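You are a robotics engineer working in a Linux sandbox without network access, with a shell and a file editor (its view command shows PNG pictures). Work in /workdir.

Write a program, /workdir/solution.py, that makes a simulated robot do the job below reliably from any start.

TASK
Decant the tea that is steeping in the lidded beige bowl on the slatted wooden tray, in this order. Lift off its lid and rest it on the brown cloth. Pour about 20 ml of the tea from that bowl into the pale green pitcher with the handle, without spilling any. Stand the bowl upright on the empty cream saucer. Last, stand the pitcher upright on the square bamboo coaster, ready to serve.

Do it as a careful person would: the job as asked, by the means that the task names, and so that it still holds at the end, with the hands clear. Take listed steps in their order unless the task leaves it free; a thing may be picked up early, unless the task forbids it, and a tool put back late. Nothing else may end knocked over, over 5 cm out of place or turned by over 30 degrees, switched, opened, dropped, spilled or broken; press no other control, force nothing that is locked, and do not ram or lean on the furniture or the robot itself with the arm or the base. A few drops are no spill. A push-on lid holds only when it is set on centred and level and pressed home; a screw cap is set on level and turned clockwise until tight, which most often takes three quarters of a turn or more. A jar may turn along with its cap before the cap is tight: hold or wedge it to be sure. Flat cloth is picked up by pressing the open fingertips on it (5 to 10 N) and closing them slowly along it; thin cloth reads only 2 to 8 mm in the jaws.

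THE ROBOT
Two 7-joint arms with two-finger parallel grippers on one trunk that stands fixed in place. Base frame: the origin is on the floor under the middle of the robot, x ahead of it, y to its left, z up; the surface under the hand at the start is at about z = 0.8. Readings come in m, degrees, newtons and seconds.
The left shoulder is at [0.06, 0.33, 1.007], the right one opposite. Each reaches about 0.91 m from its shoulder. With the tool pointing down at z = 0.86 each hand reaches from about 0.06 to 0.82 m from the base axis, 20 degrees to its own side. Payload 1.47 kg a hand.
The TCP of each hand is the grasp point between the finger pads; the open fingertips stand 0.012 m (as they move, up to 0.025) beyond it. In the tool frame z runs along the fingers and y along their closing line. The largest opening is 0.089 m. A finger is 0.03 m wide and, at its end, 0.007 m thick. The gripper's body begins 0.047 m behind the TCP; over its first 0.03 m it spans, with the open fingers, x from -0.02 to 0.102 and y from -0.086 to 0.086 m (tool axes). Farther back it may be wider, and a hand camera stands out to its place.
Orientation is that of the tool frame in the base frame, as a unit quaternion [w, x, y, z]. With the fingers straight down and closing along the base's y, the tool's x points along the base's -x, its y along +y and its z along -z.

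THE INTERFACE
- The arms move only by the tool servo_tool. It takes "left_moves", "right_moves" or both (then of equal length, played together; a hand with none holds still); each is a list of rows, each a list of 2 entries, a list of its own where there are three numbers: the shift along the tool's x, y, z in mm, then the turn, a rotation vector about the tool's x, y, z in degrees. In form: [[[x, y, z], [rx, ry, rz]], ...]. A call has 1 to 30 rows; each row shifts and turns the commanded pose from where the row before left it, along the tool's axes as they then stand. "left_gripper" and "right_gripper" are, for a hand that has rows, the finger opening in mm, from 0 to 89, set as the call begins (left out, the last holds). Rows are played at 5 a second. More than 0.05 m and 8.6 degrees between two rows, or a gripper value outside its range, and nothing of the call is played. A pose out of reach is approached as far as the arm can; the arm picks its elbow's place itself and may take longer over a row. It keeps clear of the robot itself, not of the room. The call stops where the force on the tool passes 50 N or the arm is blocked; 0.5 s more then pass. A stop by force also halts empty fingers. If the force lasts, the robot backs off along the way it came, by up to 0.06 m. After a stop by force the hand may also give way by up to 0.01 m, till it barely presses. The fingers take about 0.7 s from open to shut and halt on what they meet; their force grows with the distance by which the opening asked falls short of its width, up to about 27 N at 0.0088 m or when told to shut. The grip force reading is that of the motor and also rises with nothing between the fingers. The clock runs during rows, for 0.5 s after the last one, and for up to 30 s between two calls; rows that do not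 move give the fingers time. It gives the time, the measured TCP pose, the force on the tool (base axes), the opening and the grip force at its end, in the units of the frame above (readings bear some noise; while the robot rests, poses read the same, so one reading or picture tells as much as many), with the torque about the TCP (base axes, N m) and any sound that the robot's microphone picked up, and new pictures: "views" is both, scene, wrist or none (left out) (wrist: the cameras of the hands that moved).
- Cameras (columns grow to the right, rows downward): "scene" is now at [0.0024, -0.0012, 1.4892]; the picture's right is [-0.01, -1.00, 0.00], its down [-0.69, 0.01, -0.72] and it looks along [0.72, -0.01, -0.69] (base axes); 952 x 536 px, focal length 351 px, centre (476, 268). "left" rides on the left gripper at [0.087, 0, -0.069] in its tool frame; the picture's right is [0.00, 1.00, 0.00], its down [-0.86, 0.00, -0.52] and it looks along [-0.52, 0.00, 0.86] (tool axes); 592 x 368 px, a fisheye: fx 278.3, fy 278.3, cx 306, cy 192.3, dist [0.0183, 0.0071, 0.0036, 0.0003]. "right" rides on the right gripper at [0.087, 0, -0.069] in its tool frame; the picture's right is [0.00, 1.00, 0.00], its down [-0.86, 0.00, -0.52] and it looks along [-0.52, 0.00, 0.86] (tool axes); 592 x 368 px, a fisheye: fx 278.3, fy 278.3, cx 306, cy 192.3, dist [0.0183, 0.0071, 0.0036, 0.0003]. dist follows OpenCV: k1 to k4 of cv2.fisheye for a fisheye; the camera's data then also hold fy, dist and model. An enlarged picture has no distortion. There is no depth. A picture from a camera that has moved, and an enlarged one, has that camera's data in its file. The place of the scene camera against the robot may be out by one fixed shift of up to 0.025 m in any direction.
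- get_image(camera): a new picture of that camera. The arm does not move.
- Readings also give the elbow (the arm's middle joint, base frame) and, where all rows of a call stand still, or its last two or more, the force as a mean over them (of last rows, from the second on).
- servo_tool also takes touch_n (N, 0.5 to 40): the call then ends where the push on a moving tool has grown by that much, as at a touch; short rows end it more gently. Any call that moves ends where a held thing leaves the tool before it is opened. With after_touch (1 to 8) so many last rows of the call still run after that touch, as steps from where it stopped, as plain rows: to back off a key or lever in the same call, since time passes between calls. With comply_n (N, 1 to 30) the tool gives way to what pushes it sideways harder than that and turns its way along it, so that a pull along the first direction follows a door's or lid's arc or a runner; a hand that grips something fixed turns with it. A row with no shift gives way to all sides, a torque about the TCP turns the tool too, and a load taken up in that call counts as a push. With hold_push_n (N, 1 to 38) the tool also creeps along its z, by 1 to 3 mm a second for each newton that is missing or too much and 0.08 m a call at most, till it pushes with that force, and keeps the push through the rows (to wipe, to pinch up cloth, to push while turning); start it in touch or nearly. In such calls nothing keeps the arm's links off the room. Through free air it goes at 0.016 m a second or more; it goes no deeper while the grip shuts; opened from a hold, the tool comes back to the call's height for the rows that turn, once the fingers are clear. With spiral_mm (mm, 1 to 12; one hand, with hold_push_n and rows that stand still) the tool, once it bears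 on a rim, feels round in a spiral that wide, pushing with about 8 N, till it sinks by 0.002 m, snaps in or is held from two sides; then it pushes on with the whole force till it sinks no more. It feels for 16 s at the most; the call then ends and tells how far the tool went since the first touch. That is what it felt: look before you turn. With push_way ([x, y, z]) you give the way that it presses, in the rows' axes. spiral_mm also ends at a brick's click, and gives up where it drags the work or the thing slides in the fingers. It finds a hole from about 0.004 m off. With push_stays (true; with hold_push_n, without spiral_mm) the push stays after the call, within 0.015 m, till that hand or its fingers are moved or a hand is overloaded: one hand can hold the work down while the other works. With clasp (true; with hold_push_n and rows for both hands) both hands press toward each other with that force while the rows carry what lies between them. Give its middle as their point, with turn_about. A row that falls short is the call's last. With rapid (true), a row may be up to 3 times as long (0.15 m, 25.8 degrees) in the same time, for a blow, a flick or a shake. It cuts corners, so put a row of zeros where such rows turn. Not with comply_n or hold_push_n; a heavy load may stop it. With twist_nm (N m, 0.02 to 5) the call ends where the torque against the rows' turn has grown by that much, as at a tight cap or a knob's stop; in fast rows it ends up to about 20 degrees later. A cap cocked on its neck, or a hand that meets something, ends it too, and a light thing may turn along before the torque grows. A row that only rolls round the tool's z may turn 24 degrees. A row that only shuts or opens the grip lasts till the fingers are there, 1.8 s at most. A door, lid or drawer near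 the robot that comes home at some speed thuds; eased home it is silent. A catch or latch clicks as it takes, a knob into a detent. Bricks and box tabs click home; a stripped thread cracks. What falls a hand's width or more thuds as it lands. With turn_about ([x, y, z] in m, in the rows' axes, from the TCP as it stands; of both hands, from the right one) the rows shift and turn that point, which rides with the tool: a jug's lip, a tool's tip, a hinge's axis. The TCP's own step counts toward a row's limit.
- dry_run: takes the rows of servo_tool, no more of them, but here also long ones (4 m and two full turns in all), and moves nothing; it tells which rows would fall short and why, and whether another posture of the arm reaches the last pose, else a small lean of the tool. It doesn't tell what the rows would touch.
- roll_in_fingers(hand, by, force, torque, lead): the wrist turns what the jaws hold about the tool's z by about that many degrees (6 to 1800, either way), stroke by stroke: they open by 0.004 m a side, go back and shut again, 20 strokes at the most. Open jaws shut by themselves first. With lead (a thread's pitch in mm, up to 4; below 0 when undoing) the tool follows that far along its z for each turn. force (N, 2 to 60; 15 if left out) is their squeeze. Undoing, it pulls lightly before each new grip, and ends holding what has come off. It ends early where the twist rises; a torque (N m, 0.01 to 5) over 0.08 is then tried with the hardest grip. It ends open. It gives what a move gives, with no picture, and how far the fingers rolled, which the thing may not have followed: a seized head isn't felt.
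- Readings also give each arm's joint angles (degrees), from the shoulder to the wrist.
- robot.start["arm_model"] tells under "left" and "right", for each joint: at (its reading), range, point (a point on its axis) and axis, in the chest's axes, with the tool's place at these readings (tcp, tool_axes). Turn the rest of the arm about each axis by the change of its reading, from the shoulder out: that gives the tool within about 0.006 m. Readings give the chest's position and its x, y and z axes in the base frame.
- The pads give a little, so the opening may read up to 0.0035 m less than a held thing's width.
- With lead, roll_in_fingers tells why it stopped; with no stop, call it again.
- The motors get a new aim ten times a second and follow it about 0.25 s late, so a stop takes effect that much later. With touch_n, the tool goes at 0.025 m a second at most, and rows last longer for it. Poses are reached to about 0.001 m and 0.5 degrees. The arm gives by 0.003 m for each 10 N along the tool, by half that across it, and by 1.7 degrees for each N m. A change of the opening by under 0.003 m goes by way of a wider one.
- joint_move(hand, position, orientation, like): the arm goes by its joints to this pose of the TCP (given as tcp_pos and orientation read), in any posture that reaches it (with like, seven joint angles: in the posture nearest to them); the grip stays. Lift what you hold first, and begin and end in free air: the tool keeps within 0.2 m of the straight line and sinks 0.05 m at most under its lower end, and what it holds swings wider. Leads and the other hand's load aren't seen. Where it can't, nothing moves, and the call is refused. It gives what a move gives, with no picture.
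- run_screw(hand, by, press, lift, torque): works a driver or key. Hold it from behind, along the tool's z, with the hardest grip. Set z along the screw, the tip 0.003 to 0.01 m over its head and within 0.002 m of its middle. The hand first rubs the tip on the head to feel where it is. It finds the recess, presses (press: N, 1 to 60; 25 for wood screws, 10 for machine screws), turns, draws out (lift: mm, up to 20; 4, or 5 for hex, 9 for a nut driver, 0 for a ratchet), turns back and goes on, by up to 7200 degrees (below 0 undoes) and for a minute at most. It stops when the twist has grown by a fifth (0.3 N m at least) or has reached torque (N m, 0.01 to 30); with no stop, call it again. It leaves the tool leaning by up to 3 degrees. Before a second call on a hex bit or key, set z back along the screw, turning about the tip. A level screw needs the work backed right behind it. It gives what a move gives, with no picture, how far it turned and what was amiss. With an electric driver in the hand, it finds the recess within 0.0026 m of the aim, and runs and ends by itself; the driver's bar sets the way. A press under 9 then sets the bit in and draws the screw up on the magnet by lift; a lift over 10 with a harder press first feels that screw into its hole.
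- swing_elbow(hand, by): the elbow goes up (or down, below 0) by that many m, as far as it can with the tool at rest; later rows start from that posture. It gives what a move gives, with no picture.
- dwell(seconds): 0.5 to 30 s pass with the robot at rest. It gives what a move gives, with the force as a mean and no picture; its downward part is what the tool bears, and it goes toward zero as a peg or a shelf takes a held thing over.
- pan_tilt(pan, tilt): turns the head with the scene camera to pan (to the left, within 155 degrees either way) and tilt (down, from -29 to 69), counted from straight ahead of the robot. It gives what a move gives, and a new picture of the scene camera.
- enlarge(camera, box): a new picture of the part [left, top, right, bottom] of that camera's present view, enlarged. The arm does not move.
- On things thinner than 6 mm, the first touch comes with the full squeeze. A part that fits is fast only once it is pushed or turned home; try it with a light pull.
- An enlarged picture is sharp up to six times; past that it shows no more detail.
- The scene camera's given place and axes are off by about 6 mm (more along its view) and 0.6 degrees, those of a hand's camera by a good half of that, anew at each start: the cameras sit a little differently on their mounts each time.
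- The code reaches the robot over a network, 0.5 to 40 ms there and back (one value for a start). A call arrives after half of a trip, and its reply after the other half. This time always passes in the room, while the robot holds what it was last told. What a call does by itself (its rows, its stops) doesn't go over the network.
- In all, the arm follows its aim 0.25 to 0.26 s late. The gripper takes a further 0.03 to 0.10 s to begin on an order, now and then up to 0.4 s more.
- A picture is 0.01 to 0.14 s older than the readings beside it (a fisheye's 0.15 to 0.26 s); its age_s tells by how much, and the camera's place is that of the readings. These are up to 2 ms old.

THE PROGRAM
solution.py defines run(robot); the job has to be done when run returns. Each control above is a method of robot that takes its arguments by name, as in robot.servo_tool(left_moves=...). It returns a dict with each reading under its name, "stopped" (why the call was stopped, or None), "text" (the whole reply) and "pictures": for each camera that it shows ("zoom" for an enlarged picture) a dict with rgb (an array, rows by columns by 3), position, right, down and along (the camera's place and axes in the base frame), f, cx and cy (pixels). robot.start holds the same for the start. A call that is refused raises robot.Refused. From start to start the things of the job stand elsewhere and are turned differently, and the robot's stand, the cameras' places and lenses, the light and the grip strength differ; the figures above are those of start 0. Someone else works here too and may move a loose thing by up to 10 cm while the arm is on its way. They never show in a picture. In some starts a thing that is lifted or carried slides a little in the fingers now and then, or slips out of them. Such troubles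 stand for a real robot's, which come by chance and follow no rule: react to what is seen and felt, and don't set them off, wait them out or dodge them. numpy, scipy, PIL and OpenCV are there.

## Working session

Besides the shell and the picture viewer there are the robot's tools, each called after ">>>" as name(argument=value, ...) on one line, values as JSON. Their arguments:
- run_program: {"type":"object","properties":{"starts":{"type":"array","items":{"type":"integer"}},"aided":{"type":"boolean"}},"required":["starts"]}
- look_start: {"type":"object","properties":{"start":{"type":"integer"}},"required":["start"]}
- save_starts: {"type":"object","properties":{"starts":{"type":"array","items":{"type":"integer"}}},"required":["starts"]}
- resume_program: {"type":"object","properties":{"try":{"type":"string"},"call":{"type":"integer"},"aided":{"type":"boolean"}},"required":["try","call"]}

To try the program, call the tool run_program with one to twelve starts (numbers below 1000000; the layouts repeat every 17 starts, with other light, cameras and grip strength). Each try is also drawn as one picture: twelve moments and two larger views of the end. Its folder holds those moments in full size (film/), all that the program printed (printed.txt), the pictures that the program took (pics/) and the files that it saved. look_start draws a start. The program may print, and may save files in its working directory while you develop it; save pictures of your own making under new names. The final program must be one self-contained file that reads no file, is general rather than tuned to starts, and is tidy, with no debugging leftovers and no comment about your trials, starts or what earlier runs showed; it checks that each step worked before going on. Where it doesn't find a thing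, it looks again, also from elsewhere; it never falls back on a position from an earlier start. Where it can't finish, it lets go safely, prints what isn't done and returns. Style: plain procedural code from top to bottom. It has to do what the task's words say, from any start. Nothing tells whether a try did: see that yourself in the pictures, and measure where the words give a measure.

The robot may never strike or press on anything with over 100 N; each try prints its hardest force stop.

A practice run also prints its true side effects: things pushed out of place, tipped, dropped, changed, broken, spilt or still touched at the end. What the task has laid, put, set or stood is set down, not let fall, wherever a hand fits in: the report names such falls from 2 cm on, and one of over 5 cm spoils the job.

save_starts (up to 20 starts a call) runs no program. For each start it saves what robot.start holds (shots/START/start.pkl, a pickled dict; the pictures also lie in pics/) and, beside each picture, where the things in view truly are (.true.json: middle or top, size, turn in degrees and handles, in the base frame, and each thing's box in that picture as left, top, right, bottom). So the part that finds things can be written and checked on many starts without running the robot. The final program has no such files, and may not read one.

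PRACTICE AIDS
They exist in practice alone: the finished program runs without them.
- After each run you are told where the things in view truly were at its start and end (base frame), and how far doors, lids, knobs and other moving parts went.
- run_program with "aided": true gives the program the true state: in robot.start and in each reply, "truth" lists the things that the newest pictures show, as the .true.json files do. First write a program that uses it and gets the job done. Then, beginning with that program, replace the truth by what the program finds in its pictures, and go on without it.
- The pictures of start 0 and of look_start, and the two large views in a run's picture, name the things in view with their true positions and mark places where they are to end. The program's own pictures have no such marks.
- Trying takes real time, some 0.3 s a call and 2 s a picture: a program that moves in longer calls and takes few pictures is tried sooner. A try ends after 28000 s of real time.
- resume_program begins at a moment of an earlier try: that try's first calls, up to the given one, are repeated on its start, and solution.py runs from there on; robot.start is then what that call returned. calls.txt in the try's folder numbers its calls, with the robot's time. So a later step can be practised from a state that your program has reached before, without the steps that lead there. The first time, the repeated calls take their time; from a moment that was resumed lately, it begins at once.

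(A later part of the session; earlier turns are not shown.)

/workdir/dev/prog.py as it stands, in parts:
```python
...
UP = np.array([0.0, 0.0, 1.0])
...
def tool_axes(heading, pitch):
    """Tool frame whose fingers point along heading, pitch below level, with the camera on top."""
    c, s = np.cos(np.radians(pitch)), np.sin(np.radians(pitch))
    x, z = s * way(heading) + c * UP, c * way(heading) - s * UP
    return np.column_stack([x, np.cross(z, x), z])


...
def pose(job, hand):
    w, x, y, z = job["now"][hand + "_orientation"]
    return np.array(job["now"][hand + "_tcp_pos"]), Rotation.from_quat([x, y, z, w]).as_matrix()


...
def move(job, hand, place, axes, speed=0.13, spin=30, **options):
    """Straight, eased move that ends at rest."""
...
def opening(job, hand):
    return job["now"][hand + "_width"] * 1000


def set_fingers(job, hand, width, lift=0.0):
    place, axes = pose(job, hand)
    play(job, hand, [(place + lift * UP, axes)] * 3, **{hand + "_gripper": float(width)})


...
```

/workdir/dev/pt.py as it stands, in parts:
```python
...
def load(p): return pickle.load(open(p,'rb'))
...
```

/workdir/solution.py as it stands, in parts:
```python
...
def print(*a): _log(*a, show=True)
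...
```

```bash
cd /workdir && cat > dev/lg.sh <<'EOF'
#!/bin/bash
# lg.sh run t0 t1 : compact log
awk -v a=$2 -v b=$3 '$1>=a && $1<=b' /workdir/runs/$1/log.txt | grep -v -E "OTHER|  picture|SLID|STOP" | uniq | sed -E 's/\] \[[-0-9., ]{35,}\] \[[-0-9., ]*\]/]/; s/stopped in row ([0-9]+) \(right hand\): (.{25}).*/stop \1 \2/; s/\.0([],])/\1/g' | awk '{ if ($2=="held") printf " | %s", substr($0, index($0,"[")); else printf "\n%s", $0 }' | cut -c1-170; echo
EOF
chmod +x dev/lg.sh; dev/lg.sh 035_start68 72 90; dev/lg.sh 035_start68 128 161
```

```text
74.3 pour_tea/lift_bowl/take r [669.4, -189.5, 878.4] 0.0887 0.0  
75.7 pour_tea/lift_bowl/take/set_fingers r [669.6, -190.3, 878.5] 0.0737 8.1  
76.8 pour_tea/lift_bowl/take/check_load r [669.6, -190.4, 878.1] 0.0697 10.9   | [11, 0, 15] 2 -91.0
78.0 pour_tea/lift_bowl/take/check_load/check_load r [669.7, -189.9, 878.5] 0.0673 16.9   | [15, 0, 15] 3 -92.0
79.5 pour_tea/lift_bowl/take/check_load/check_load/check_load r [669.6, -189.6, 878.4] 0.0641 14.1   | [19, 0, 17] 4 -91.0
80.6 pour_tea/lift_bowl/take/check_load/check_load/check_load/check_load r [669.6, -189.5, 878] 0.0641 26.8   | [20, 0, 17] 4 -91.0
83.8 pour_tea/lift_bowl/shift r [669, -190.4, 964.1] 0.0641 26.6   | [19, 1, 17] 4 -91.0
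83.8    follow True [-8.4, 0.6, 27] tilt 3.3 side -0.1 err [-0.5, -0.1, -1.5]
87.3 pour_tea r [425.2, -167.3, 954] 0.0641 26.5   | [20, 0, 16] 1 -54.0
88.6 pour_tea r [425.3, -167.2, 954] 0.0641 26.2   | [20, 0, 17] 1 -54.0
88.6    follow True [-8, 0.5, 27.3] tilt 0.4 side -0.4 err [0.2, -0.3, -2.1]
88.6    tea 34.75
88.6 pour_tea: the bowl has ridden up in the fingers and needs a new grip
88.6 ===== let_go


130.6 pour_tea/lift_bowl/take r [667.3, -191.1, 879.1] 0.0888 0.1  
131.9 pour_tea/lift_bowl/take/set_fingers r [667.2, -191.2, 879] 0.074 8.0  
133.6 pour_tea/lift_bowl/take/check_load r [667.1, -191.2, 879.1] 0.0716 17.0   | [7, 0, 15] 5 -90.0
134.5 pour_tea/lift_bowl/take/check_load/check_load r [667.2, -191.2, 878.7] 0.0716 27.4   | [8, 0, 15] 5 -90.0
137.7 pour_tea/lift_bowl/shift r [667, -189.4, 965.1] 0.0716 27.2   | [7, 0, 15] 5 -90.0
137.7    follow True [-19.8, -0.5, 24.5] tilt 5.0 side 1.0 err [0.1, 0.3, -1]
141.2 pour_tea r [423.3, -164.8, 968] 0.0716 27.4   | [8, -1, 15] 0 -53.0
142.6 pour_tea r [423.5, -164.7, 968.1] 0.0716 27.7   | [8, 0, 15] 0 -53.0
142.6    follow True [-20.2, -0.1, 24.7] tilt 0.3 side 0.7 err [-0.1, 0.5, -2]
142.6    tea 34.75
145.6 pour_tea/sight r [425.1, -167.4, 947.9] 0.0712 26.0   | [9, 0, 16] 25 -51.0
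145.6    follow True [-18.9, -0.1, 25.5] tilt 25.0 side 1.0 err [0.7, -0.4, -1.1]
145.6    find pitcher [375.5, -16.3, 873] score 0.92 err [0.4, 0.2]
148.0 pour_tea/sight r [398, -89.3, 926.9] 0.0712 25.8   | [8, 0, 15] 32 -49.0
148.0    follow True [-19, -0.1, 25.5] tilt 32.1 side 0.9 err [0.6, -0.4, -1.2]
148.0    find pitcher [375.6, -16.7, 873] score 1.00 err [0.6, -0.2]
151.4 pour_tea/tip_bowl r [399.3, -88.3, 925.9] 0.0712 24.9   | [9, -1, 16] 44 -45.0
151.4    follow True [-18.5, -0.2, 25.8] tilt 43.4 side 0.8 err [1.1, -0.7, -1.1]
153.8 pour_tea/tip_bowl r [397.6, -84.1, 927.8] 0.0706 23.8   | [10, 0, 15] 49 -43.0
153.8    follow True [-17.9, -0.2, 26] tilt 49.1 side 1.1 err [0.8, -1.2, -1.4]
157.9 pour_tea/tip_bowl r [396.3, -84.7, 927.3] 0.0663 7.1   | [15, 0, 18] 54 -40.0
159.2 pour_tea/tip_bowl/check_load r [396.6, -84.9, 928.9] 0.0595 0.0  stop 2 the held thing left the t | [41, 3, 43] 76 -7.0
160.3 pour_tea/tip_bowl/check_load/check_load r [396.6, -84.9, 928.9] 0.0525 0.0   | [41, 3, 43] 76 -7.0
160.3 pour_tea: the bowl is not in the fingers
160.3 ===== let_go
```

```bash
cd /workdir && dev/lg.sh 035_start67 74 94; dev/lg.sh 035_start67 130 145;  dev/lg.sh 035_start67 185 248
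```

```text
75.8 pour_tea/lift_bowl/take r [670.2, -187.8, 877.8] 0.0885 0.1  
77.2 pour_tea/lift_bowl/take/set_fingers r [670.1, -187.9, 877.8] 0.0739 9.7  
78.3 pour_tea/lift_bowl/take/check_load r [670, -187.8, 877.5] 0.0733 19.0   | [7, -1, 12] 1 -91.0
81.4 pour_tea/lift_bowl/shift r [669.9, -187.9, 964.6] 0.0733 18.7   | [6, 0, 11] 1 -91.0 | [7, -1, 12] 1 -91.0
81.4    follow True [-19.1, -1.1, 23.2] tilt 1.8 side 1.6 err [0.5, 0.1, -0.3]
85.7 pour_tea r [414.3, 70.9, 962.5] 0.0696 8.6   | [11, 0, 12] 2 -54.0
86.8 pour_tea/check_load r [414.3, 71, 962.9] 0.0696 20.8   | [11, 0, 13] 3 -54.0
88.2 pour_tea r [414.3, 71, 962.9] 0.0696 19.8   | [11, 0, 13] 3 -54.0
88.2    follow True [-14.8, -0.3, 23.4] tilt 2.4 side 1.0 err [0.5, 0, -0.1]
88.2    tea 35.0
88.2 pour_tea: the bowl has ridden up in the fingers and needs a new grip
88.2 ===== let_go
90.1 let_go r [414.8, 70.7, 959.4] 0.0696 19.8   | [11, 0, 13] 0 -54.0
92.5 let_go r [527.8, -48.4, 959.7] 0.0668 8.3  stop 10 the held thing left the t | [15, 0, 16] 4 -70.0
93.4 let_go/check_load r [526, -47.6, 960] 0.0659 19.3   | [16, 0, 16] 3 -70.0


131.5 pour_tea/lift_bowl/take r [668.1, -188.3, 878.3] 0.0887 0.0  
132.8 pour_tea/lift_bowl/take/set_fingers r [667.8, -188.2, 878.3] 0.0743 9.8  
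133.9 pour_tea/lift_bowl/take/check_load r [667.8, -188.2, 878.2] 0.0732 18.2   | [6, 0, 11] 2 -92.0
137.1 pour_tea/lift_bowl/shift r [668.1, -188.6, 966.1] 0.0732 18.6   | [6, -1, 12] 2 -92.0
137.1    follow True [-19.7, -0.9, 22.9] tilt 2.2 side 1.3 err [0.7, 0.1, -0.4]
141.3 pour_tea r [414.1, 70.6, 966.2] 0.0694 6.6   | [12, 0, 13] 2 -54.0
142.5 pour_tea/check_load r [414.1, 70.6, 965.8] 0.0695 20.0   | [11, 0, 13] 2 -54.0
143.8 pour_tea r [414.1, 70.6, 965.9] 0.0695 19.8   | [11, 0, 13] 2 -54.0
143.8    follow True [-14.6, -0.2, 23.8] tilt 2.3 side 1.2 err [0.4, 1.5, 0.3]
143.8    tea 31.75
143.8 pour_tea: the bowl has ridden up in the fingers and needs a new grip
143.8 ===== let_go


185.7 pour_tea/lift_bowl/take/check_load r [668.7, -189.8, 879.6] 0.0737 18.5   | [4, 0, 14] 1 -92.0
188.9 pour_tea/lift_bowl/shift r [669.8, -190.7, 967.7] 0.0737 20.0   | [5, 0, 14] 1 -92.0
188.9    follow True [-20.9, -0.9, 24.9] tilt 1.4 side 1.4 err [0, 0.4, -0.4]
193.4 pour_tea r [412.1, 68.3, 965.1] 0.0737 19.7   | [5, 0, 14] 0 -54.0
194.7 pour_tea r [412.4, 68.2, 965.1] 0.0737 19.0   | [5, 0, 14] 0 -54.0
194.7    follow True [-21.1, -0.6, 25.1] tilt 0.3 side 1.1 err [0, 0.4, -0.1]
194.7    tea 31.75
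197.3 pour_tea/sight r [415.1, 63.7, 951.7] 0.0737 18.9   | [5, 0, 14] 26 -52.0
197.3    follow True [-20.5, -1.2, 25.6] tilt 26.0 side 1.5 err [-0.2, 0.5, -0.9]
197.3    find pitcher [360.6, 216.7, 873] score 0.98 err [0.2, 1.9]
199.6 pour_tea/sight r [383.3, 146.3, 927.8] 0.0737 18.7   | [5, -1, 14] 32 -50.0
199.6    follow True [-20.3, -0.8, 25.2] tilt 32.5 side 1.2 err [0.1, 0.5, 0.1]
199.6    find pitcher [360.7, 217.8, 873] score 0.89 err [0.3, 3.1]
203.0 pour_tea/tip_bowl r [383.2, 149.7, 925.7] 0.0737 18.9   | [6, -1, 14] 43 -47.0
203.0    follow True [-20.3, -1, 24.9] tilt 43.9 side 1.5 err [0.6, 0.1, -0.2]
205.1 pour_tea/tip_bowl r [381.7, 153.1, 927.1] 0.0737 19.2   | [5, -1, 14] 49 -46.0
205.1    follow True [-20.1, -1, 25.7] tilt 49.0 side 1.3 err [0.4, 0.6, -0.3]
209.1 pour_tea/tip_bowl r [382, 153.8, 928] 0.073 17.7   | [6, -1, 15] 51 -44.0
209.1    follow True [-19.2, -1.5, 26.1] tilt 51.6 side 1.7 err [0.2, 0.1, 0.2]
211.9 pour_tea/tip_bowl r [384.5, 146.3, 927.7] 0.073 17.2   | [6, 0, 15] 30 -52.0
214.8 pour_tea r [406.3, 77.6, 965.9] 0.073 18.0   | [7, 0, 15] 2 -54.0
216.2 pour_tea r [406.2, 77.8, 965.9] 0.073 17.2   | [7, -1, 15] 1 -54.0
216.2    follow True [-18.8, -1.3, 27.2] tilt 1.6 side 2.1 err [0.8, 0.6, -0.2]
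216.2    tea 18.0
218.8 pour_tea/sight r [407.7, 72.4, 951.5] 0.073 17.2   | [7, 0, 15] 26 -52.0
218.8    follow True [-18.7, -1.6, 27.5] tilt 25.9 side 2.1 err [-0.3, 0.4, -0.5]
218.8    find pitcher [361, 216.7, 873] score 0.82 err [0.6, 2]
221.1 pour_tea/sight r [384.3, 145.2, 927.9] 0.073 17.7   | [7, -1, 15] 32 -51.0
221.1    follow True [-18.3, -1.2, 27.2] tilt 32.1 side 1.6 err [0.5, 0.7, -0.2]
221.1    find pitcher [360.9, 217.4, 873] score 0.84 err [0.5, 2.6]
224.6 pour_tea/tip_bowl r [383.7, 148.7, 926.5] 0.073 16.9   | [6, 0, 15] 44 -48.0
224.6    follow True [-19, -1.4, 27.2] tilt 44.8 side 1.8 err [-0.2, 0.4, -0.8]
226.7 pour_tea/tip_bowl r [382.1, 152.4, 928.5] 0.0729 16.2   | [7, -1, 15] 49 -46.0
227.6 pour_tea/tip_bowl/check_load r [382, 152.4, 928] 0.0729 17.1   | [7, -1, 15] 49 -46.0
227.6    follow True [-18, -1.2, 27.6] tilt 49.8 side 1.7 err [0.3, 0.6, -0.2]
231.6 pour_tea/tip_bowl r [382.4, 153.2, 929.8] 0.0719 20.2   | [8, 0, 15] 53 -44.0
231.6    follow True [-16.5, -0.7, 28] tilt 53.1 side 1.1 err [-0.2, 0.9, 0]
234.5 pour_tea/tip_bowl r [385.2, 144.1, 928.3] 0.0719 20.0   | [8, -1, 16] 31 -51.0
237.4 pour_tea r [406.7, 75.1, 964.3] 0.0719 20.2   | [7, -1, 15] 0 -54.0
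238.7 pour_tea r [406.6, 75.3, 964.5] 0.0719 19.5   | [8, 0, 16] 0 -54.0
238.7    follow True [-17.3, -1, 28.6] tilt 0.5 side 1.5 err [0, 0.2, -0.7]
238.7    tea 13.25
238.7 Poured 22 ml.
238.7 ===== stand_bowl
242.8 stand_bowl r [609.9, -190.9, 963.2] 0.071 8.5  stop 16 the held thing left the t | [8, -1, 20] 22 -85.0
244.3 stand_bowl/check_load r [608.9, -188.7, 964] 0.0681 11.9   | [11, 0, 23] 25 -84.0
245.6 stand_bowl/check_load/check_load r [609.1, -188.3, 965.3] 0.0587 0.1  stop 2 the held thing left the t | [-85, -4, 23] 3 -62.0
246.7 stand_bowl/check_load/check_load/check_load r [609.1, -188.3, 965.4] 0.0516 0.1   | [-85, -4, 24] 3 -62.0
246.7 stand_bowl: the bowl is not in the fingers
246.7 ===== let_go
```

```bash
cd /workdir && for r in 035_start67 035_start68 035_start62; do echo $r; grep -E "lift_bowl/(sight|take) " runs/$r/log.txt | head -2 | cut -c1-120; grep -n -E "^3[6-9] |^4[0-2] " runs/$r/calls.txt | tr '\n' ';'; echo; done; cat dev/kin.py | head -60; dev/lg.sh 035_start56 150 166
```

```text
035_start67
70.5 pour_tea/lift_bowl/sight r [645.2, -252.2, 909.9] [-6.0, 26.0, -6.0, 110.0, 81.0, 69.0, -132.0] [-0.1, 0.2, -0.4] 0
75.8 pour_tea/lift_bowl/take r [670.2, -187.8, 877.8] [-2.0, 32.0, -2.0, 106.0, 86.0, 62.0, -133.0] [0.0, -0.2, -0.2] 0.
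36:36 68.6 s servo_tool;37:37 70.5 s servo_tool;38:38 70.5 s get_image;39:39 75.8 s servo_tool;40:40 77.2 s servo_tool;41:41 78.3 s servo_tool;42:42 81.4 s servo_tool;
035_start68
68.9 pour_tea/lift_bowl/sight r [644.5, -253.3, 911.0] [-4.0, 26.0, -8.0, 110.0, 81.0, 69.0, -132.0] [0.2, -0.8, -0.5] 0
74.3 pour_tea/lift_bowl/take r [669.4, -189.5, 878.4] [0.0, 32.0, -4.0, 106.0, 87.0, 63.0, -134.0] [-0.5, 0.3, -0.5] 0.0
36:36 67.0 s servo_tool;37:37 68.9 s servo_tool;38:38 69.0 s get_image;39:39 74.3 s servo_tool;40:40 75.7 s servo_tool;41:41 76.8 s servo_tool;42:42 78.0 s servo_tool;
035_start62
111.9 pour_tea/lift_bowl/sight r [643.6, -251.7, 908.1] [-7.0, 26.0, -6.0, 110.0, 81.0, 69.0, -132.0] [0.6, 0.4, 1.5] 0.
117.3 pour_tea/lift_bowl/take r [670.8, -185.7, 880.2] [0.0, 32.0, -3.0, 106.0, 87.0, 62.0, -133.0] [-0.3, -0.9, 0.2] 0.
36:36 63.5 s servo_tool;37:37 65.1 s joint_move;38:38 65.8 s joint_move;39:39 68.1 s joint_move;40:40 70.4 s servo_tool;41:41 70.4 s get_image;42:42 72.5 s servo_tool;
import numpy as np,pickle,json
from scipy.spatial.transform import Rotation as Rot
from scipy.optimize import least_squares
M=pickle.load(open('shots/0/start.pkl','rb'))['arm_model']; CH=np.array([0,0,1.0068])
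def tool(yaw,pitch):
    a,p=np.radians(yaw),np.radians(pitch)
    z=np.array([np.cos(a)*np.cos(p),np.sin(a)*np.cos(p),-np.sin(p)])
    x=np.array([np.cos(a)*np.sin(p),np.sin(a)*np.sin(p),np.cos(p)])
    return np.column_stack([x,np.cross(z,x),z])
def fk(h,q):
    m=M[h]; R=np.eye(3); t=np.zeros(3); pts=[]
    for i in range(7):
        a=np.array(m['axis'][i]); a/=np.linalg.norm(a); p=np.array(m['point'][i])
        pts.append(R@p+t+CH)
        Ri=Rot.from_rotvec(a*np.radians(q[i]-m['at'][i])).as_matrix()
        t=t+R@(p-Ri@p); R=R@Ri
    return R@np.array(m['tcp'])+t+CH,R@np.array(m['tool_axes']).T,pts
def ik(h,p,R,q0,j3=-10):
    rg=np.array(M[h]['range'])
    def res(q):
        a,b,_=fk(h,q); return np.r_[(a-p)*1000,Rot.from_matrix(b@R.T).as_rotvec()*200,(q[2]-j3)*0.01,(q-q0)*0.001]
    s=least_squares(res,np.clip(q0,rg[:,0]+.1,rg[:,1]-.1),bounds=(rg[:,0],rg[:,1])); return s.x,np.linalg.norm(s.fun[:6])
def layout(s):
    T={}
    for c in ['scene','left','right']:
        for t in json.load(open(f'shots/{s}/pics/000_{c}.true.json'))['things']: T[t['name']]=t
    return T
SH={'left':np.array([.06,.33]),'right':np.array([.06,-.33])}
def bearing(h,p): d=np.array(p[:2])-SH[h]; return np.degrees(np.arctan2(d[1],d[0])),np.linalg.norm(d)
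if __name__=='__main__':
    np.set_printoptions(precision=0,suppress=True,linewidth=200)
    q0=np.array([5,38,-18,86,78,90,-125.])
    print(fk('right',[3.7, 45.7, -16.1, 85.9, 80.0, 88.4, -131.9])[0])
    for P in [(0.258,0.004),(0.267,-0.052),(0.356,0.202),(0.458,-0.267),(0.423,-0.274),(0.3,-0.3),(0.3,-0.2),(0.3,0.3),(0.444,-0.098)]:
        b,d=bearing('right',P); print(P,round(b),round(d,2))
        for off in (30,50,70,90):
            hd=b+off; u=tool(hd,0)[:,2]
            qa,ea=ik('right',np.r_[P,0.96]-0.10*u,tool(hd,20),q0); qb,eb=ik('right',np.r_[P,0.925]-0.055*u,tool(hd,70),qa)
            print('   ',off,qa,round(ea,1),qb,round(eb,1),np.round(fk('right',qa)[2][4]*1000))
    for P in [(0.806,-0.203),(0.78,-0.053),(0.756,-0.153),(0.724,-0.227)]:
        for hd in (50,60,70,88):
            qa,ea=ik('right',np.r_[P,0.886]-0.014*tool(hd,0)[:,2],tool(hd,20),q0); print(P,hd,qa,round(ea,1),np.round(fk('right',qa)[2][4]*1000))
    for P in [(0.235,-0.218),(0.273,-0.329),(0.421,-0.574),(0.356,0.202)]:
        qa,ea=ik('right',np.r_[P,0.87],tool(90,90),np.array([20,0,0,100,0,90,-60.])); print(P,qa,round(ea,1))

152.5 stand_pitcher/take r [470.6, -269.5, 835.3] 0.0888 0.0  
154.0 stand_pitcher/take/set_fingers r [470.8, -269.3, 835.6] 0.0797 24.0  
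155.8 stand_pitcher r [470.4, -270.4, 851.3] 0.0797 23.7   | [-13, -1, -2] 0 177.0
159.9 stand_pitcher r [385.7, -293.8, 851.3] 0.0779 23.6   | [-1, 3, 12] 3 108.0
161.8 stand_pitcher r [385.4, -294, 879] 0.0779 23.9   | [-1, 3, 12] 4 109.0
164.1 stand_pitcher/sight r [273.5, -271.3, 881.1] 0.0779 23.6   | [-2, 3, 12] 4 109.0
164.1    find coaster [274.3, -328.8, 807] score 0.91 err [1.3, 0.2]
```

```bash
cd /workdir && python - <<'EOF'
import pickle
M=pickle.load(open('shots/0/start.pkl','rb'))['arm_model']
print(M['right']['range'])
EOF
cat > dev/exp7.py <<'EOF'

W, P, SECS, SQ = 77.5, 0, 300, 0
def run(robot):
    job = {"robot": robot, "now": robot.start, "place": {}, "load": {"right": None, "left": None}}
    T = lambda: [t for t in job["now"]["truth"] if t["name"] == "gaiwan bowl"][0]
    def state():
        p, R = pose(job, "right"); t = T()
        return np.r_[R.T @ (t["centre"] - p) * 1000, t["tilt"], opening(job, "right"), job["now"]["right_gripper_force"]]
    fmt = lambda s: "(%.0f %.0f %.0f t%.0f w%.1f f%.0f)" % tuple(s)
    p0, R0 = pose(job, "right"); hd = np.degrees(np.arctan2(R0[1, 2], R0[0, 2])); t0 = job["now"]["clock"]
    def go(p, R, tag, **k):
        try: move(job, "right", p, R, **k)
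        except RuntimeError as e: print(str(e)[:70])
        if tag: print(tag, fmt(state()))
    set_fingers(job, "right", W)
    go(p0 + 0.012 * UP, R0, "lift12", speed=0.02)
    go(p0 + 0.04 * UP, tool_axes(hd, 12), "p12", speed=0.04, spin=15)
    go(p0 + 0.087 * UP, tool_axes(hd, P), "pP", speed=0.05, spin=15)
    robot.get_image(camera="right")
    last = state()
    while job["now"]["clock"] - t0 < SECS:
        for dx, dy in ((-0.12, -0.12), (0, 0)):
            go(p0 + [dx, dy, 0.087], tool_axes(hd, P), "")
            s = state()
            if abs(s[:3] - last[:3]).max() > 2.2 or abs(s[3] - last[3]) > 2.5 or abs(s[4] - last[4]) > 0.5:
                print("%.0f" % (job["now"]["clock"] - t0), fmt(s)); last = s
            if s[2] > 45 or s[0] < -30: return
    print("end", fmt(state()), job["now"]["right_joint angles"])
EOF
cat dev/prog.py dev/exp7.py > solution.py
```

```text
[[-175.0, 175.0], [-116.0, 118.0], [-175.0, 175.0], [-3.0, 181.0], [-175.0, 175.0], [-95.0, 178.0], [-175.0, 175.0]]
```

>>> resume_program(try="035_start67", call=39, aided=true)

```text
start 67: the program ran to its end; ended at 379 s after 113 calls; force stops 0; side effects: gaiwan is still touched; picture: runs/036_start67/film.png
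truly, at the start (base frame, m): gaiwan lid middle [0.674, -0.177, 0.909], turned -90.0 degrees; tea cloth middle [0.563, 0.282, 0.803]; gaiwan bowl middle [0.674, -0.177, 0.878], turned -90.0 degrees; tea pitcher middle [0.356, 0.202, 0.837], turned -109.0 degrees; gaiwan saucer middle [0.756, -0.153, 0.857], turned -90.0 degrees; bamboo coaster middle [0.298, -0.08, 0.804], turned 23.0 degrees; filigree pendant middle [0.542, -0.526, 0.801], turned -52.0 degrees; yellow paper sheet middle [0.585, -0.52, 0.8]; burgundy satin cord middle [0.592, -0.528, 0.802]; tea cup middle [0.61, -0.005, 0.866], turned -90.0 degrees; tea drawer middle [0.418, 0.3, 0.694], slid to 0.0 (shut 0.0, open 0.32); knotting board middle [0.6, -0.795, 0.811], turned -90.0 degrees
truly, at the end (base frame, m): gaiwan lid middle [0.563, 0.286, 0.816], turned -53.0 degrees; tea cloth middle [0.563, 0.282, 0.803]; gaiwan bowl middle [0.67, -0.184, 0.963], turned -84.0 degrees; tea pitcher middle [0.356, 0.202, 0.837], turned -109.0 degrees; gaiwan saucer middle [0.756, -0.153, 0.857], turned -90.0 degrees; bamboo coaster middle [0.298, -0.08, 0.804], turned 23.0 degrees; fifth charm coin middle [0.665, -0.218, 0.852], turned to -0.0 degrees (shut -25.0, open 25.0); fourth charm coin middle [0.651, -0.214, 0.852], turned to 0.0 degrees (shut -25.0, open 25.0); coin charm middle [0.639, -0.207, 0.853], turned -90.0 degrees; sixth charm coin middle [0.679, -0.223, 0.851], turned to -0.0 degrees (shut -25.0, open 25.0); second charm coin middle [0.625, -0.202, 0.852], turned to -0.0 degrees (shut -25.0, open 25.0); first charm coin middle [0.613, -0.195, 0.852], turned to -0.0 degrees (shut -25.0, open 25.0); charm knot middle [0.706, -0.237, 0.852], turned to -0.0 degrees (shut -70.0, open 70.0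); tassel middle [0.595, -0.189, 0.858], turned to 0.1 degrees (shut -70.0, open 70.0); tea cup middle [0.635, -0.112, 0.866], turned -90.0 degrees; second tassel lock middle [0.569, -0.178, 0.858], turned to -0.2 degrees (shut -80.0, open 80.0)
truly, parts that move: tea drawer slides from 0 (shut) to 320 (open) mm: 0 at the start, 0 to 0 on the way, 0 at the end; tea scale tare button slides from 0 (shut) to 2 (open) mm: -0 at the start, -0 to -0 on the way, -0 at the end; fifth tassel lock turns from -80 (shut) to 80 (open) degrees: -0.1 at the start, -0.2 to -0.1 on the way, -0.2 at the end; fourth tassel lock turns from -80 (shut) to 80 (open) degrees: -0.1 at the start, -0.2 to -0.1 on the way, -0.2 at the end; third tassel lock turns from -80 (shut) to 80 (open) degrees: -0.1 at the start, -0.2 to -0.1 on the way, -0.2 at the end; second tassel lock turns from -80 (shut) to 80 (open) degrees: -0.1 at the start, -0.2 to -0.1 on the way, -0.2 at the end; tassel turns from -70 (shut) to 70 (open) degrees: 0 at the start, 0 to 0.1 on the way, 0.1 at the end; first tassel lock turns from -80 (shut) to 80 (open) degrees: -0.1 at the start, -0.1 to -0.1 on the way, -0.1 at the end
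lift12 (-2 -0 9 t14 w78.3 f1)
p12 (-2 1 9 t3 w78.3 f1)
pP (-9 -1 1 t3 w87.8 f7)
11 (-3 0 5 t1 w78.3 f3)
14 (-2 -0 -0 t1 w77.5 f1)
199 (-3 0 2 t1 w77.5 f1)
213 (-2 -0 -1 t1 w77.5 f0)
298 (-2 -0 3 t1 w77.5 f2)
end (-2 -1 3 t1 w77.5 f1) [-11.7, 31.2, 4.0, 107.8, 98.4, 80.0, -139.9]
```

```bash
cd /workdir && cat > dev/exp8.py <<'EOF'

W, P, SECS = 73.0, 0, 120
def run(robot):
    job = {"robot": robot, "now": robot.start, "place": {}, "load": {"right": None, "left": None}}
    T = lambda: [t for t in job["now"]["truth"] if t["name"] == "gaiwan bowl"][0]
    def state():
        p, R = pose(job, "right"); t = T()
        return np.r_[R.T @ (t["centre"] - p) * 1000, t["tilt"], opening(job, "right"), job["now"]["right_gripper_force"]]
    fmt = lambda s: "(%.0f %.0f %.0f t%.0f w%.1f f%.0f)" % tuple(s)
    p0, R0 = pose(job, "right"); hd = np.degrees(np.arctan2(R0[1, 2], R0[0, 2])); t0 = job["now"]["clock"]
    def go(p, R, tag, **k):
        try: move(job, "right", p, R, **k)
        except RuntimeError as e: print(str(e)[:70])
        if tag: print(tag, fmt(state()), job["now"]["right_joint angles"][6])
    rolled = lambda a: tool_axes(hd, P) @ Rotation.from_rotvec([0, 0, a], degrees=True).as_matrix()
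    set_fingers(job, "right", 77.5)
    go(p0 + 0.012 * UP, R0, "lift12", speed=0.02)
    go(p0 + 0.04 * UP, tool_axes(hd, 12), "p12", speed=0.04, spin=15)
    go(p0 + 0.087 * UP, tool_axes(hd, P), "pP", speed=0.05, spin=15)
    q = p0 + [-0.2, -0.2, 0.087]
    go(q, rolled(0), "there")
    robot.get_image(camera="right")
    for w in (77.5, W):
        set_fingers(job, "right", w); print("w", fmt(state()))
        for a in (20, 30, 40, 50, 55, 60, 30, 0):
            go(q, rolled(a), "roll %d" % a, spin=10)
            if a in (40, 55): robot.get_image(camera="right"); robot.get_image(camera="scene")
    go(q, rolled(55), "roll 55", spin=10)
    last = state(); t0 = job["now"]["clock"]
    while job["now"]["clock"] - t0 < SECS:
        for dx in (0.05, 0):
            go(q + [dx, 0, 0], rolled(55), "", speed=0.03)
            s = state()
            if abs(s[:3] - last[:3]).max() > 2.2 or abs(s[3] - last[3]) > 2.5 or abs(s[4] - last[4]) > 0.5:
                print("%.0f" % (job["now"]["clock"] - t0), fmt(s)); last = s
            if s[2] > 45 or s[0] < -30: return
    for w in (W + 7, W, W + 10, W):
        set_fingers(job, "right", w); print("w", fmt(state()))
    go(q, rolled(0), "roll 0", spin=10)
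EOF
cat dev/prog.py dev/exp8.py > solution.py
```

```text
(no output)
```

>>> resume_program(try="035_start67", call=39, aided=true)

```text
start 67: the program ran to its end; ended at 283 s after 81 calls; force stops 0; side effects: gaiwan tipped; spilled 28 ml or g; spilled 5 ml, which were soaked up; spilled 28 ml, and the words allow no drop; gaiwan was dropped, not set down; something was spilt; picture: runs/037_start67/film.png
truly, at the start (base frame, m): gaiwan lid middle [0.674, -0.177, 0.909], turned -90.0 degrees; tea cloth middle [0.563, 0.282, 0.803]; gaiwan bowl middle [0.674, -0.177, 0.878], turned -90.0 degrees; tea pitcher middle [0.356, 0.202, 0.837], turned -109.0 degrees; gaiwan saucer middle [0.756, -0.153, 0.857], turned -90.0 degrees; bamboo coaster middle [0.298, -0.08, 0.804], turned 23.0 degrees; filigree pendant middle [0.542, -0.526, 0.801], turned -52.0 degrees; yellow paper sheet middle [0.585, -0.52, 0.8]; burgundy satin cord middle [0.592, -0.528, 0.802]; tea cup middle [0.61, -0.005, 0.866], turned -90.0 degrees; tea drawer middle [0.418, 0.3, 0.694], slid to 0.0 (shut 0.0, open 0.32); knotting board middle [0.6, -0.795, 0.811], turned -90.0 degrees
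truly, at the end (base frame, m): gaiwan lid middle [0.563, 0.286, 0.816], turned -53.0 degrees; tea cloth middle [0.563, 0.282, 0.803]; gaiwan bowl middle [0.499, -0.393, 0.83], turned -91.0 degrees; tea pitcher middle [0.356, 0.202, 0.837], turned -109.0 degrees; gaiwan saucer middle [0.756, -0.153, 0.857], turned -90.0 degrees; bamboo coaster middle [0.298, -0.08, 0.804], turned 23.0 degrees; filigree pendant middle [0.542, -0.526, 0.801], turned -52.0 degrees; yellow paper sheet middle [0.585, -0.52, 0.8]; fifth tassel lock tip middle [0.538, -0.191, 0.84], turned to 0.0 degrees (shut -80.0, open 80.0); fifth tassel lock middle [0.568, -0.191, 0.857], turned to -0.2 degrees (shut -80.0, open 80.0); fourth tassel lock middle [0.568, -0.187, 0.858], turned to -0.2 degrees (shut -80.0, open 80.0); fourth tassel lock tip middle [0.538, -0.184, 0.842], turned to -0.0 degrees (shut -80.0, open 80.0); burgundy satin cord middle [0.592, -0.528, 0.802]; third tassel lock middle [0.568, -0.182, 0.858], turned to -0.2 degrees (shut -80.0, open 80.0); third tassel lock tip middle [0.536, -0.176, 0.842], turned to 0.1 degrees (shut -80.0, open 80.0); second tassel lock middle [0.569, -0.178, 0.858], turned to -0.2 degrees (shut -80.0, open 80.0)
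truly, parts that move: tea drawer slides from 0 (shut) to 320 (open) mm: 0 at the start, 0 to 0 on the way, 0 at the end; fifth charm coin turns from -25 (shut) to 25 (open) degrees: -0 at the start, -0 to -0 on the way, -0 at the end; fourth charm coin turns from -25 (shut) to 25 (open) degrees: 0 at the start, 0 to 0 on the way, 0 at the end; sixth charm coin turns from -25 (shut) to 25 (open) degrees: -0 at the start, -0 to -0 on the way, -0 at the end; second charm coin turns from -25 (shut) to 25 (open) degrees: -0 at the start, -0 to -0 on the way, -0 at the end; first charm coin turns from -25 (shut) to 25 (open) degrees: -0 at the start, -0 to -0 on the way, -0 at the end; charm knot turns from -70 (shut) to 70 (open) degrees: -0 at the start, -0 to -0 on the way, -0 at the end; tassel turns from -70 (shut) to 70 (open) degrees: 0 at the start, 0 to 0.1 on the way, 0.1 at the end
lift12 (-2 -0 9 t14 w78.3 f1) -131.7
p12 (-2 0 9 t2 w78.3 f1) -137.5
pP (-3 0 8 t6 w78.3 f1) -139.5
there (-2 0 6 t3 w78.3 f1) -149.4
w (-2 -0 7 t3 w78.3 f2)
roll 20 (-2 -0 7 t20 w78.3 f0) -129.5
roll 30 (-2 -0 7 t30 w78.3 f0) -118.9
roll 40 (-2 -0 7 t40 w78.3 f1) -109.8
roll 50 (-2 0 6 t50 w78.3 f0) -99.0
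roll 55 (-3 0 6 t54 w78.3 f1) -94.4
roll 60 (-2 1 5 t60 w78.3 f1) -88.9
roll 30 (-2 1 5 t29 w78.3 f0) -119.1
roll 0 (-2 1 5 t2 w78.3 f0) -149.4
w (-2 -0 6 t1 w77.5 f12)
roll 20 (-1 -0 6 t20 w77.5 f12) -129.1
roll 30 (-1 0 5 t30 w77.5 f13) -119.3
roll 40 (-2 -0 5 t40 w77.5 f13) -109.1
roll 50 (-1 0 6 t50 w77.5 f12) -99.4
roll 55 (-2 0 6 t55 w77.5 f13) -94.2
roll 60 (-2 0 6 t60 w77.5 f12) -89.3
roll 30 (-1 0 6 t30 w77.5 f13) -119.2
roll 0 (4 0 6 t1 w73.5 f1) -149.5
roll 55 (3 0 7 t54 w73.5 f1) -94.2
w (-2 5 4 t47 w80.4 f0)
w (1 2 5 t51 w75.3 f7)
w (-54 128 6 t56 w83.1 f0)
w (-53 128 6 t56 w73.0 f0)
roll 0 (-136 30 5 t56 w73.0 f0) -148.8
```

```bash
cd /workdir && ls runs/037_start67/pics | grep png; python - <<'EOF'
import cv2,glob,numpy as np
fs=sorted(glob.glob('/workdir/runs/037_start67/pics/*_right.png')); ss=sorted(glob.glob('/workdir/runs/037_start67/pics/*_scene.png'))
print(fs,ss)
a=[cv2.imread(f) for f in fs[-5:-1]]; s=[cv2.resize(cv2.imread(f)[150:420,380:814],(592,368),interpolation=cv2.INTER_CUBIC) for f in ss[-4:-2]]
cv2.imwrite('/workdir/dev/m.png',np.vstack([np.hstack(a[:2]),np.hstack(a[2:4]),np.hstack(s)]))
EOF
```

```text
060_right.png
066_right.png
067_scene.png
070_right.png
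071_scene.png
082_right.png
083_scene.png
086_right.png
087_scene.png
['/workdir/runs/037_start67/pics/060_right.png', '/workdir/runs/037_start67/pics/066_right.png', '/workdir/runs/037_start67/pics/070_right.png', '/workdir/runs/037_start67/pics/082_right.png', '/workdir/runs/037_start67/pics/086_right.png'] ['/workdir/runs/037_start67/pics/067_scene.png', '/workdir/runs/037_start67/pics/071_scene.png', '/workdir/runs/037_start67/pics/083_scene.png', '/workdir/runs/037_start67/pics/087_scene.png']
```

View /workdir/dev/m.png

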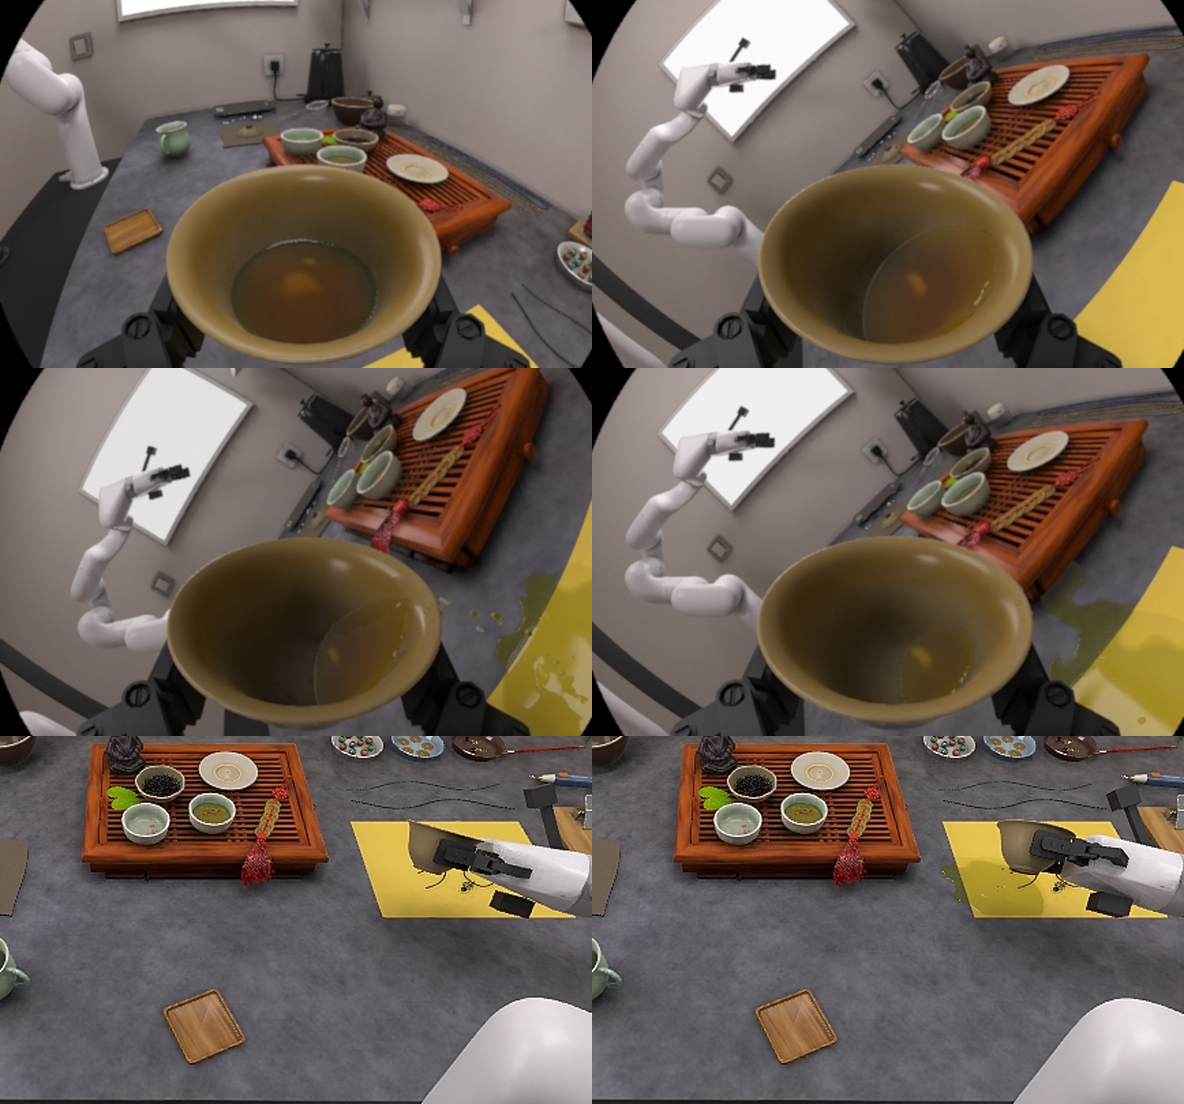

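```bash
cd /workdir; ls; ls dev src; wc -l src/*; cp -rn src dev/src_035; cat dev/build.sh
```

```text
dev
pics
runs
shots
solution.py
src
start0
dev:
aided1.py
aided2.py
build.sh
cal0.npy
clear.py
col.py
exp1.py
exp2.py
exp3.py
exp4.py
exp5.py
exp6.py
exp7.py
exp8.py
gate.py
geo.py
iksim.py
kin.py
lay.py
lg.sh
lib0.py
lib1.py
m.png
m2.png
mock.py
mock_all.txt
mock_m.txt
mont.py
pk.py
pours.py
prog.py
pt.py
pv.py
reach.py
reg.py
sheet0.png
sheet12.png
sheet6.png
src_021
src_022
stat.py
sub.py
t1.py
t10.py
t11.py
t12.py
t13.py
t14.py
t15.py
t16.py
t17.py
t18.py
t19.py
t2.py
t20.py
t21.py
t3.py
t4.py
t5.py
t6.py
t7.py
t8.py
t9.py
table.py
vol.py
wid.py
wid2.py
wrap.py

src:
a_head.py
b_geom.py
c_pics.py
d_arm.py
e_steps.py
   64 src/a_head.py
   53 src/b_geom.py
  234 src/c_pics.py
  305 src/d_arm.py
  252 src/e_steps.py
  908 total
#!/bin/bash
cd /workdir; cat src/a_head.py src/b_geom.py src/c_pics.py src/d_arm.py src/e_steps.py > dev/prog.py
if [ "$1" = log ]; then sed 's/^    if scores.max() < least_score:/    _D["score"] = scores.max()\n&/' dev/prog.py | cat - dev/wrap.py > solution.py; elif [ "$1" = final ]; then cp dev/prog.py solution.py; fi
```

```bash
cd /workdir; cat src/a_head.py src/b_geom.py
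```

```text
"""Decant tea: lid onto the cloth, 20 ml into the pitcher, bowl onto the saucer, pitcher onto the coaster.

Lengths are in metres, angles in degrees, volumes in ml; places are in the base frame.
"""
from collections import namedtuple

import cv2
import numpy as np
from scipy.optimize import least_squares
from scipy.spatial.transform import Rotation

UP = np.array([0.0, 0.0, 1.0])
SHOULDER = {"left": np.array([0.06, 0.33]), "right": np.array([0.06, -0.33])}
INWARD = {"left": -1, "right": 1}  # sign of a turn toward the robot's middle
CAMERA_PLACE = np.array([0.087, 0.0, -0.069])  # hand camera, in the tool frame
CAMERA_VIEW = np.array([-0.52, 0.0, 0.854])
COUNTER, TRAY = 0.800, 0.850  # heights of the two work surfaces

# Ranges of hue, saturation and lightness, all taken against the grey of the counter.
COLOURS = {
    "grey": ((-181, 181), (-1.0, 0.16), (-0.8, 0.7)),
    "beige": ((8, 30), (0.27, 1.0), (-1.0, 0.6)),
    "wall": ((0, 45), (0.27, 2.0), (-2.5, 0.6)),
    "cream": ((3, 32), (0.11, 0.42), (0.2, 1.3)),
    "brown": ((10, 36), (0.16, 0.30), (-0.5, 0.35)),
    "green": ((-60, -4), (0.10, 0.7), (-1.0, 1.1)),
    "bamboo": ((18, 42), (0.28, 1.2), (-0.7, 0.7)),
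    "red": ((42, 80), (0.55, 3.0), (-2.0, 0.5)),
}
# size is a radius or half a side; height is that of the outline over what the thing stands on;
# insets are the distances inside a round outline at which the colour has to show.
Thing = namedtuple("Thing", "colour outline size height insets least_score")
THINGS = {
    "bowl": Thing("beige", "disc", 0.0460, 0.0555, (0.008,), 0.72),
    "saucer": Thing("cream", "disc", 0.0510, 0.0110, (0.008, 0.018), 0.40),
    "lid": Thing("beige", "disc", 0.0370, 0.0025, (0.008,), 0.40),
    "cup": Thing("green", "disc", 0.0370, 0.0320, (0.005,), 0.50),
    "pitcher": Thing("green", "ring", 0.0360, 0.0730, (0.008,), 0.50),
    "coaster": Thing("bamboo", "square", 0.0425, 0.0070, (), 0.56),
    "cloth": Thing("brown", "square", 0.0820, 0.0040, (), 0.56),
}
# The inside of the bowl: volume of tea, and the depth under the rim and radius of its surface.
TEA_ML = (4, 8, 15, 24, 35, 48, 61)
TEA_DEPTH = (0.0437, 0.0414, 0.0381, 0.0342, 0.0302, 0.0258, 0.0217)
TEA_RADIUS = (0.0215, 0.0237, 0.0260, 0.0279, 0.0297, 0.0313, 0.0326)
# Openings of the fingers in mm: on the way in, asked on shutting, on a good hold, least with the thing
# between them, on letting go. squeeze is how far they are asked to shut past the thing that they carry.
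Grip = namedtuple("Grip", "before shutting holding least after squeeze")
GRIPS = {
    "lid": Grip(42, 10, 20.5, 14, 45, 10),
    "bowl": Grip(89, 71, 74.0, 58, 85, 7),  # shutting all the way would squeeze it out like a pip
    "pitcher": Grip(89, 68, 78.5, 70, 89, 10),
}

WANTED_ML = 20.0
POUR_TILT, POUR_LEFT_ML, POUR_ML_PER_DEGREE = 52.5, 15.0, 1.55  # what stays in the tipped bowl
LIP = np.array([0.046, 0.0, 0.0555])  # pouring lip, from the bowl's foot
LID_SEAT = 0.0075  # the lid's edge, under the bowl's rim
PITCHER_HOLD = 0.035  # height of the TCP over the pitcher's foot, with the pads on its belly
PITCHER_NECK_HOLD, PITCHER_NECK_MM = 0.065, 76.5  # the same once it has slid down, and the opening that tells so
BOWL_LOW_MM = 70.0  # opening at which the bowl has ridden up too far to be tipped
WELL = 0.004  # floor of the saucer and of the coaster, over what they stand on
CARRY = TRAY + 0.087  # height of a load's foot that clears the cups and the pitcher
OVER_COUNTER, OVER_COASTER = COUNTER + 0.015, COUNTER + 0.045  # the same for the pitcher, which is carried low


# ---------------------------------------------------------------- geometry

def way(heading):
    return np.array([np.cos(np.radians(heading)), np.sin(np.radians(heading)), 0.0])


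def tool_axes(heading, pitch):
    """Tool frame whose fingers point along heading, pitch below level, with the camera on top."""
    c, s = np.cos(np.radians(pitch)), np.sin(np.radians(pitch))
    x, z = s * way(heading) + c * UP, c * way(heading) - s * UP
    return np.column_stack([x, np.cross(z, x), z])


def thing_axes(heading, tilt=0.0):
    """Forward, left and up of a thing that faces heading and is tipped forward by tilt."""
    return Rotation.from_euler("ZY", [heading, tilt], degrees=True).as_matrix()


def view_pose(target, heading, pitch, distance):
    """Tool pose from which the hand's camera looks straight at target."""
    axes = tool_axes(heading, pitch)
    return target - axes @ (CAMERA_PLACE + distance * CAMERA_VIEW), axes


def carrying(load, place, heading, tilt=0.0, point=(0, 0, 0)):
    """Tool pose that brings a point of the load (in its own axes, from its foot) to place."""
    frame = thing_axes(heading, tilt)
    axes = frame @ load["axes"].T
    return place - frame @ point - axes @ load["foot"], axes


def bearing(hand, place):
    dx, dy = place[:2] - SHOULDER[hand]
    return np.degrees(np.arctan2(dy, dx))


def apart(a, b):
    """Level distance between two places."""
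    return np.linalg.norm(np.asarray(a)[:2] - np.asarray(b)[:2])


def at_height(place, z):
    return np.array([place[0], place[1], z])


def spokes(count, axis=UP):
    """Unit vectors all round an axis."""
    u = np.cross([0.0, 1.0, 0.0], axis)
    u /= np.linalg.norm(u)
    angles = np.linspace(0, 2 * np.pi, count, endpoint=False)[:, None]
    return np.cos(angles) * u + np.sin(angles) * np.cross(axis, u)
```

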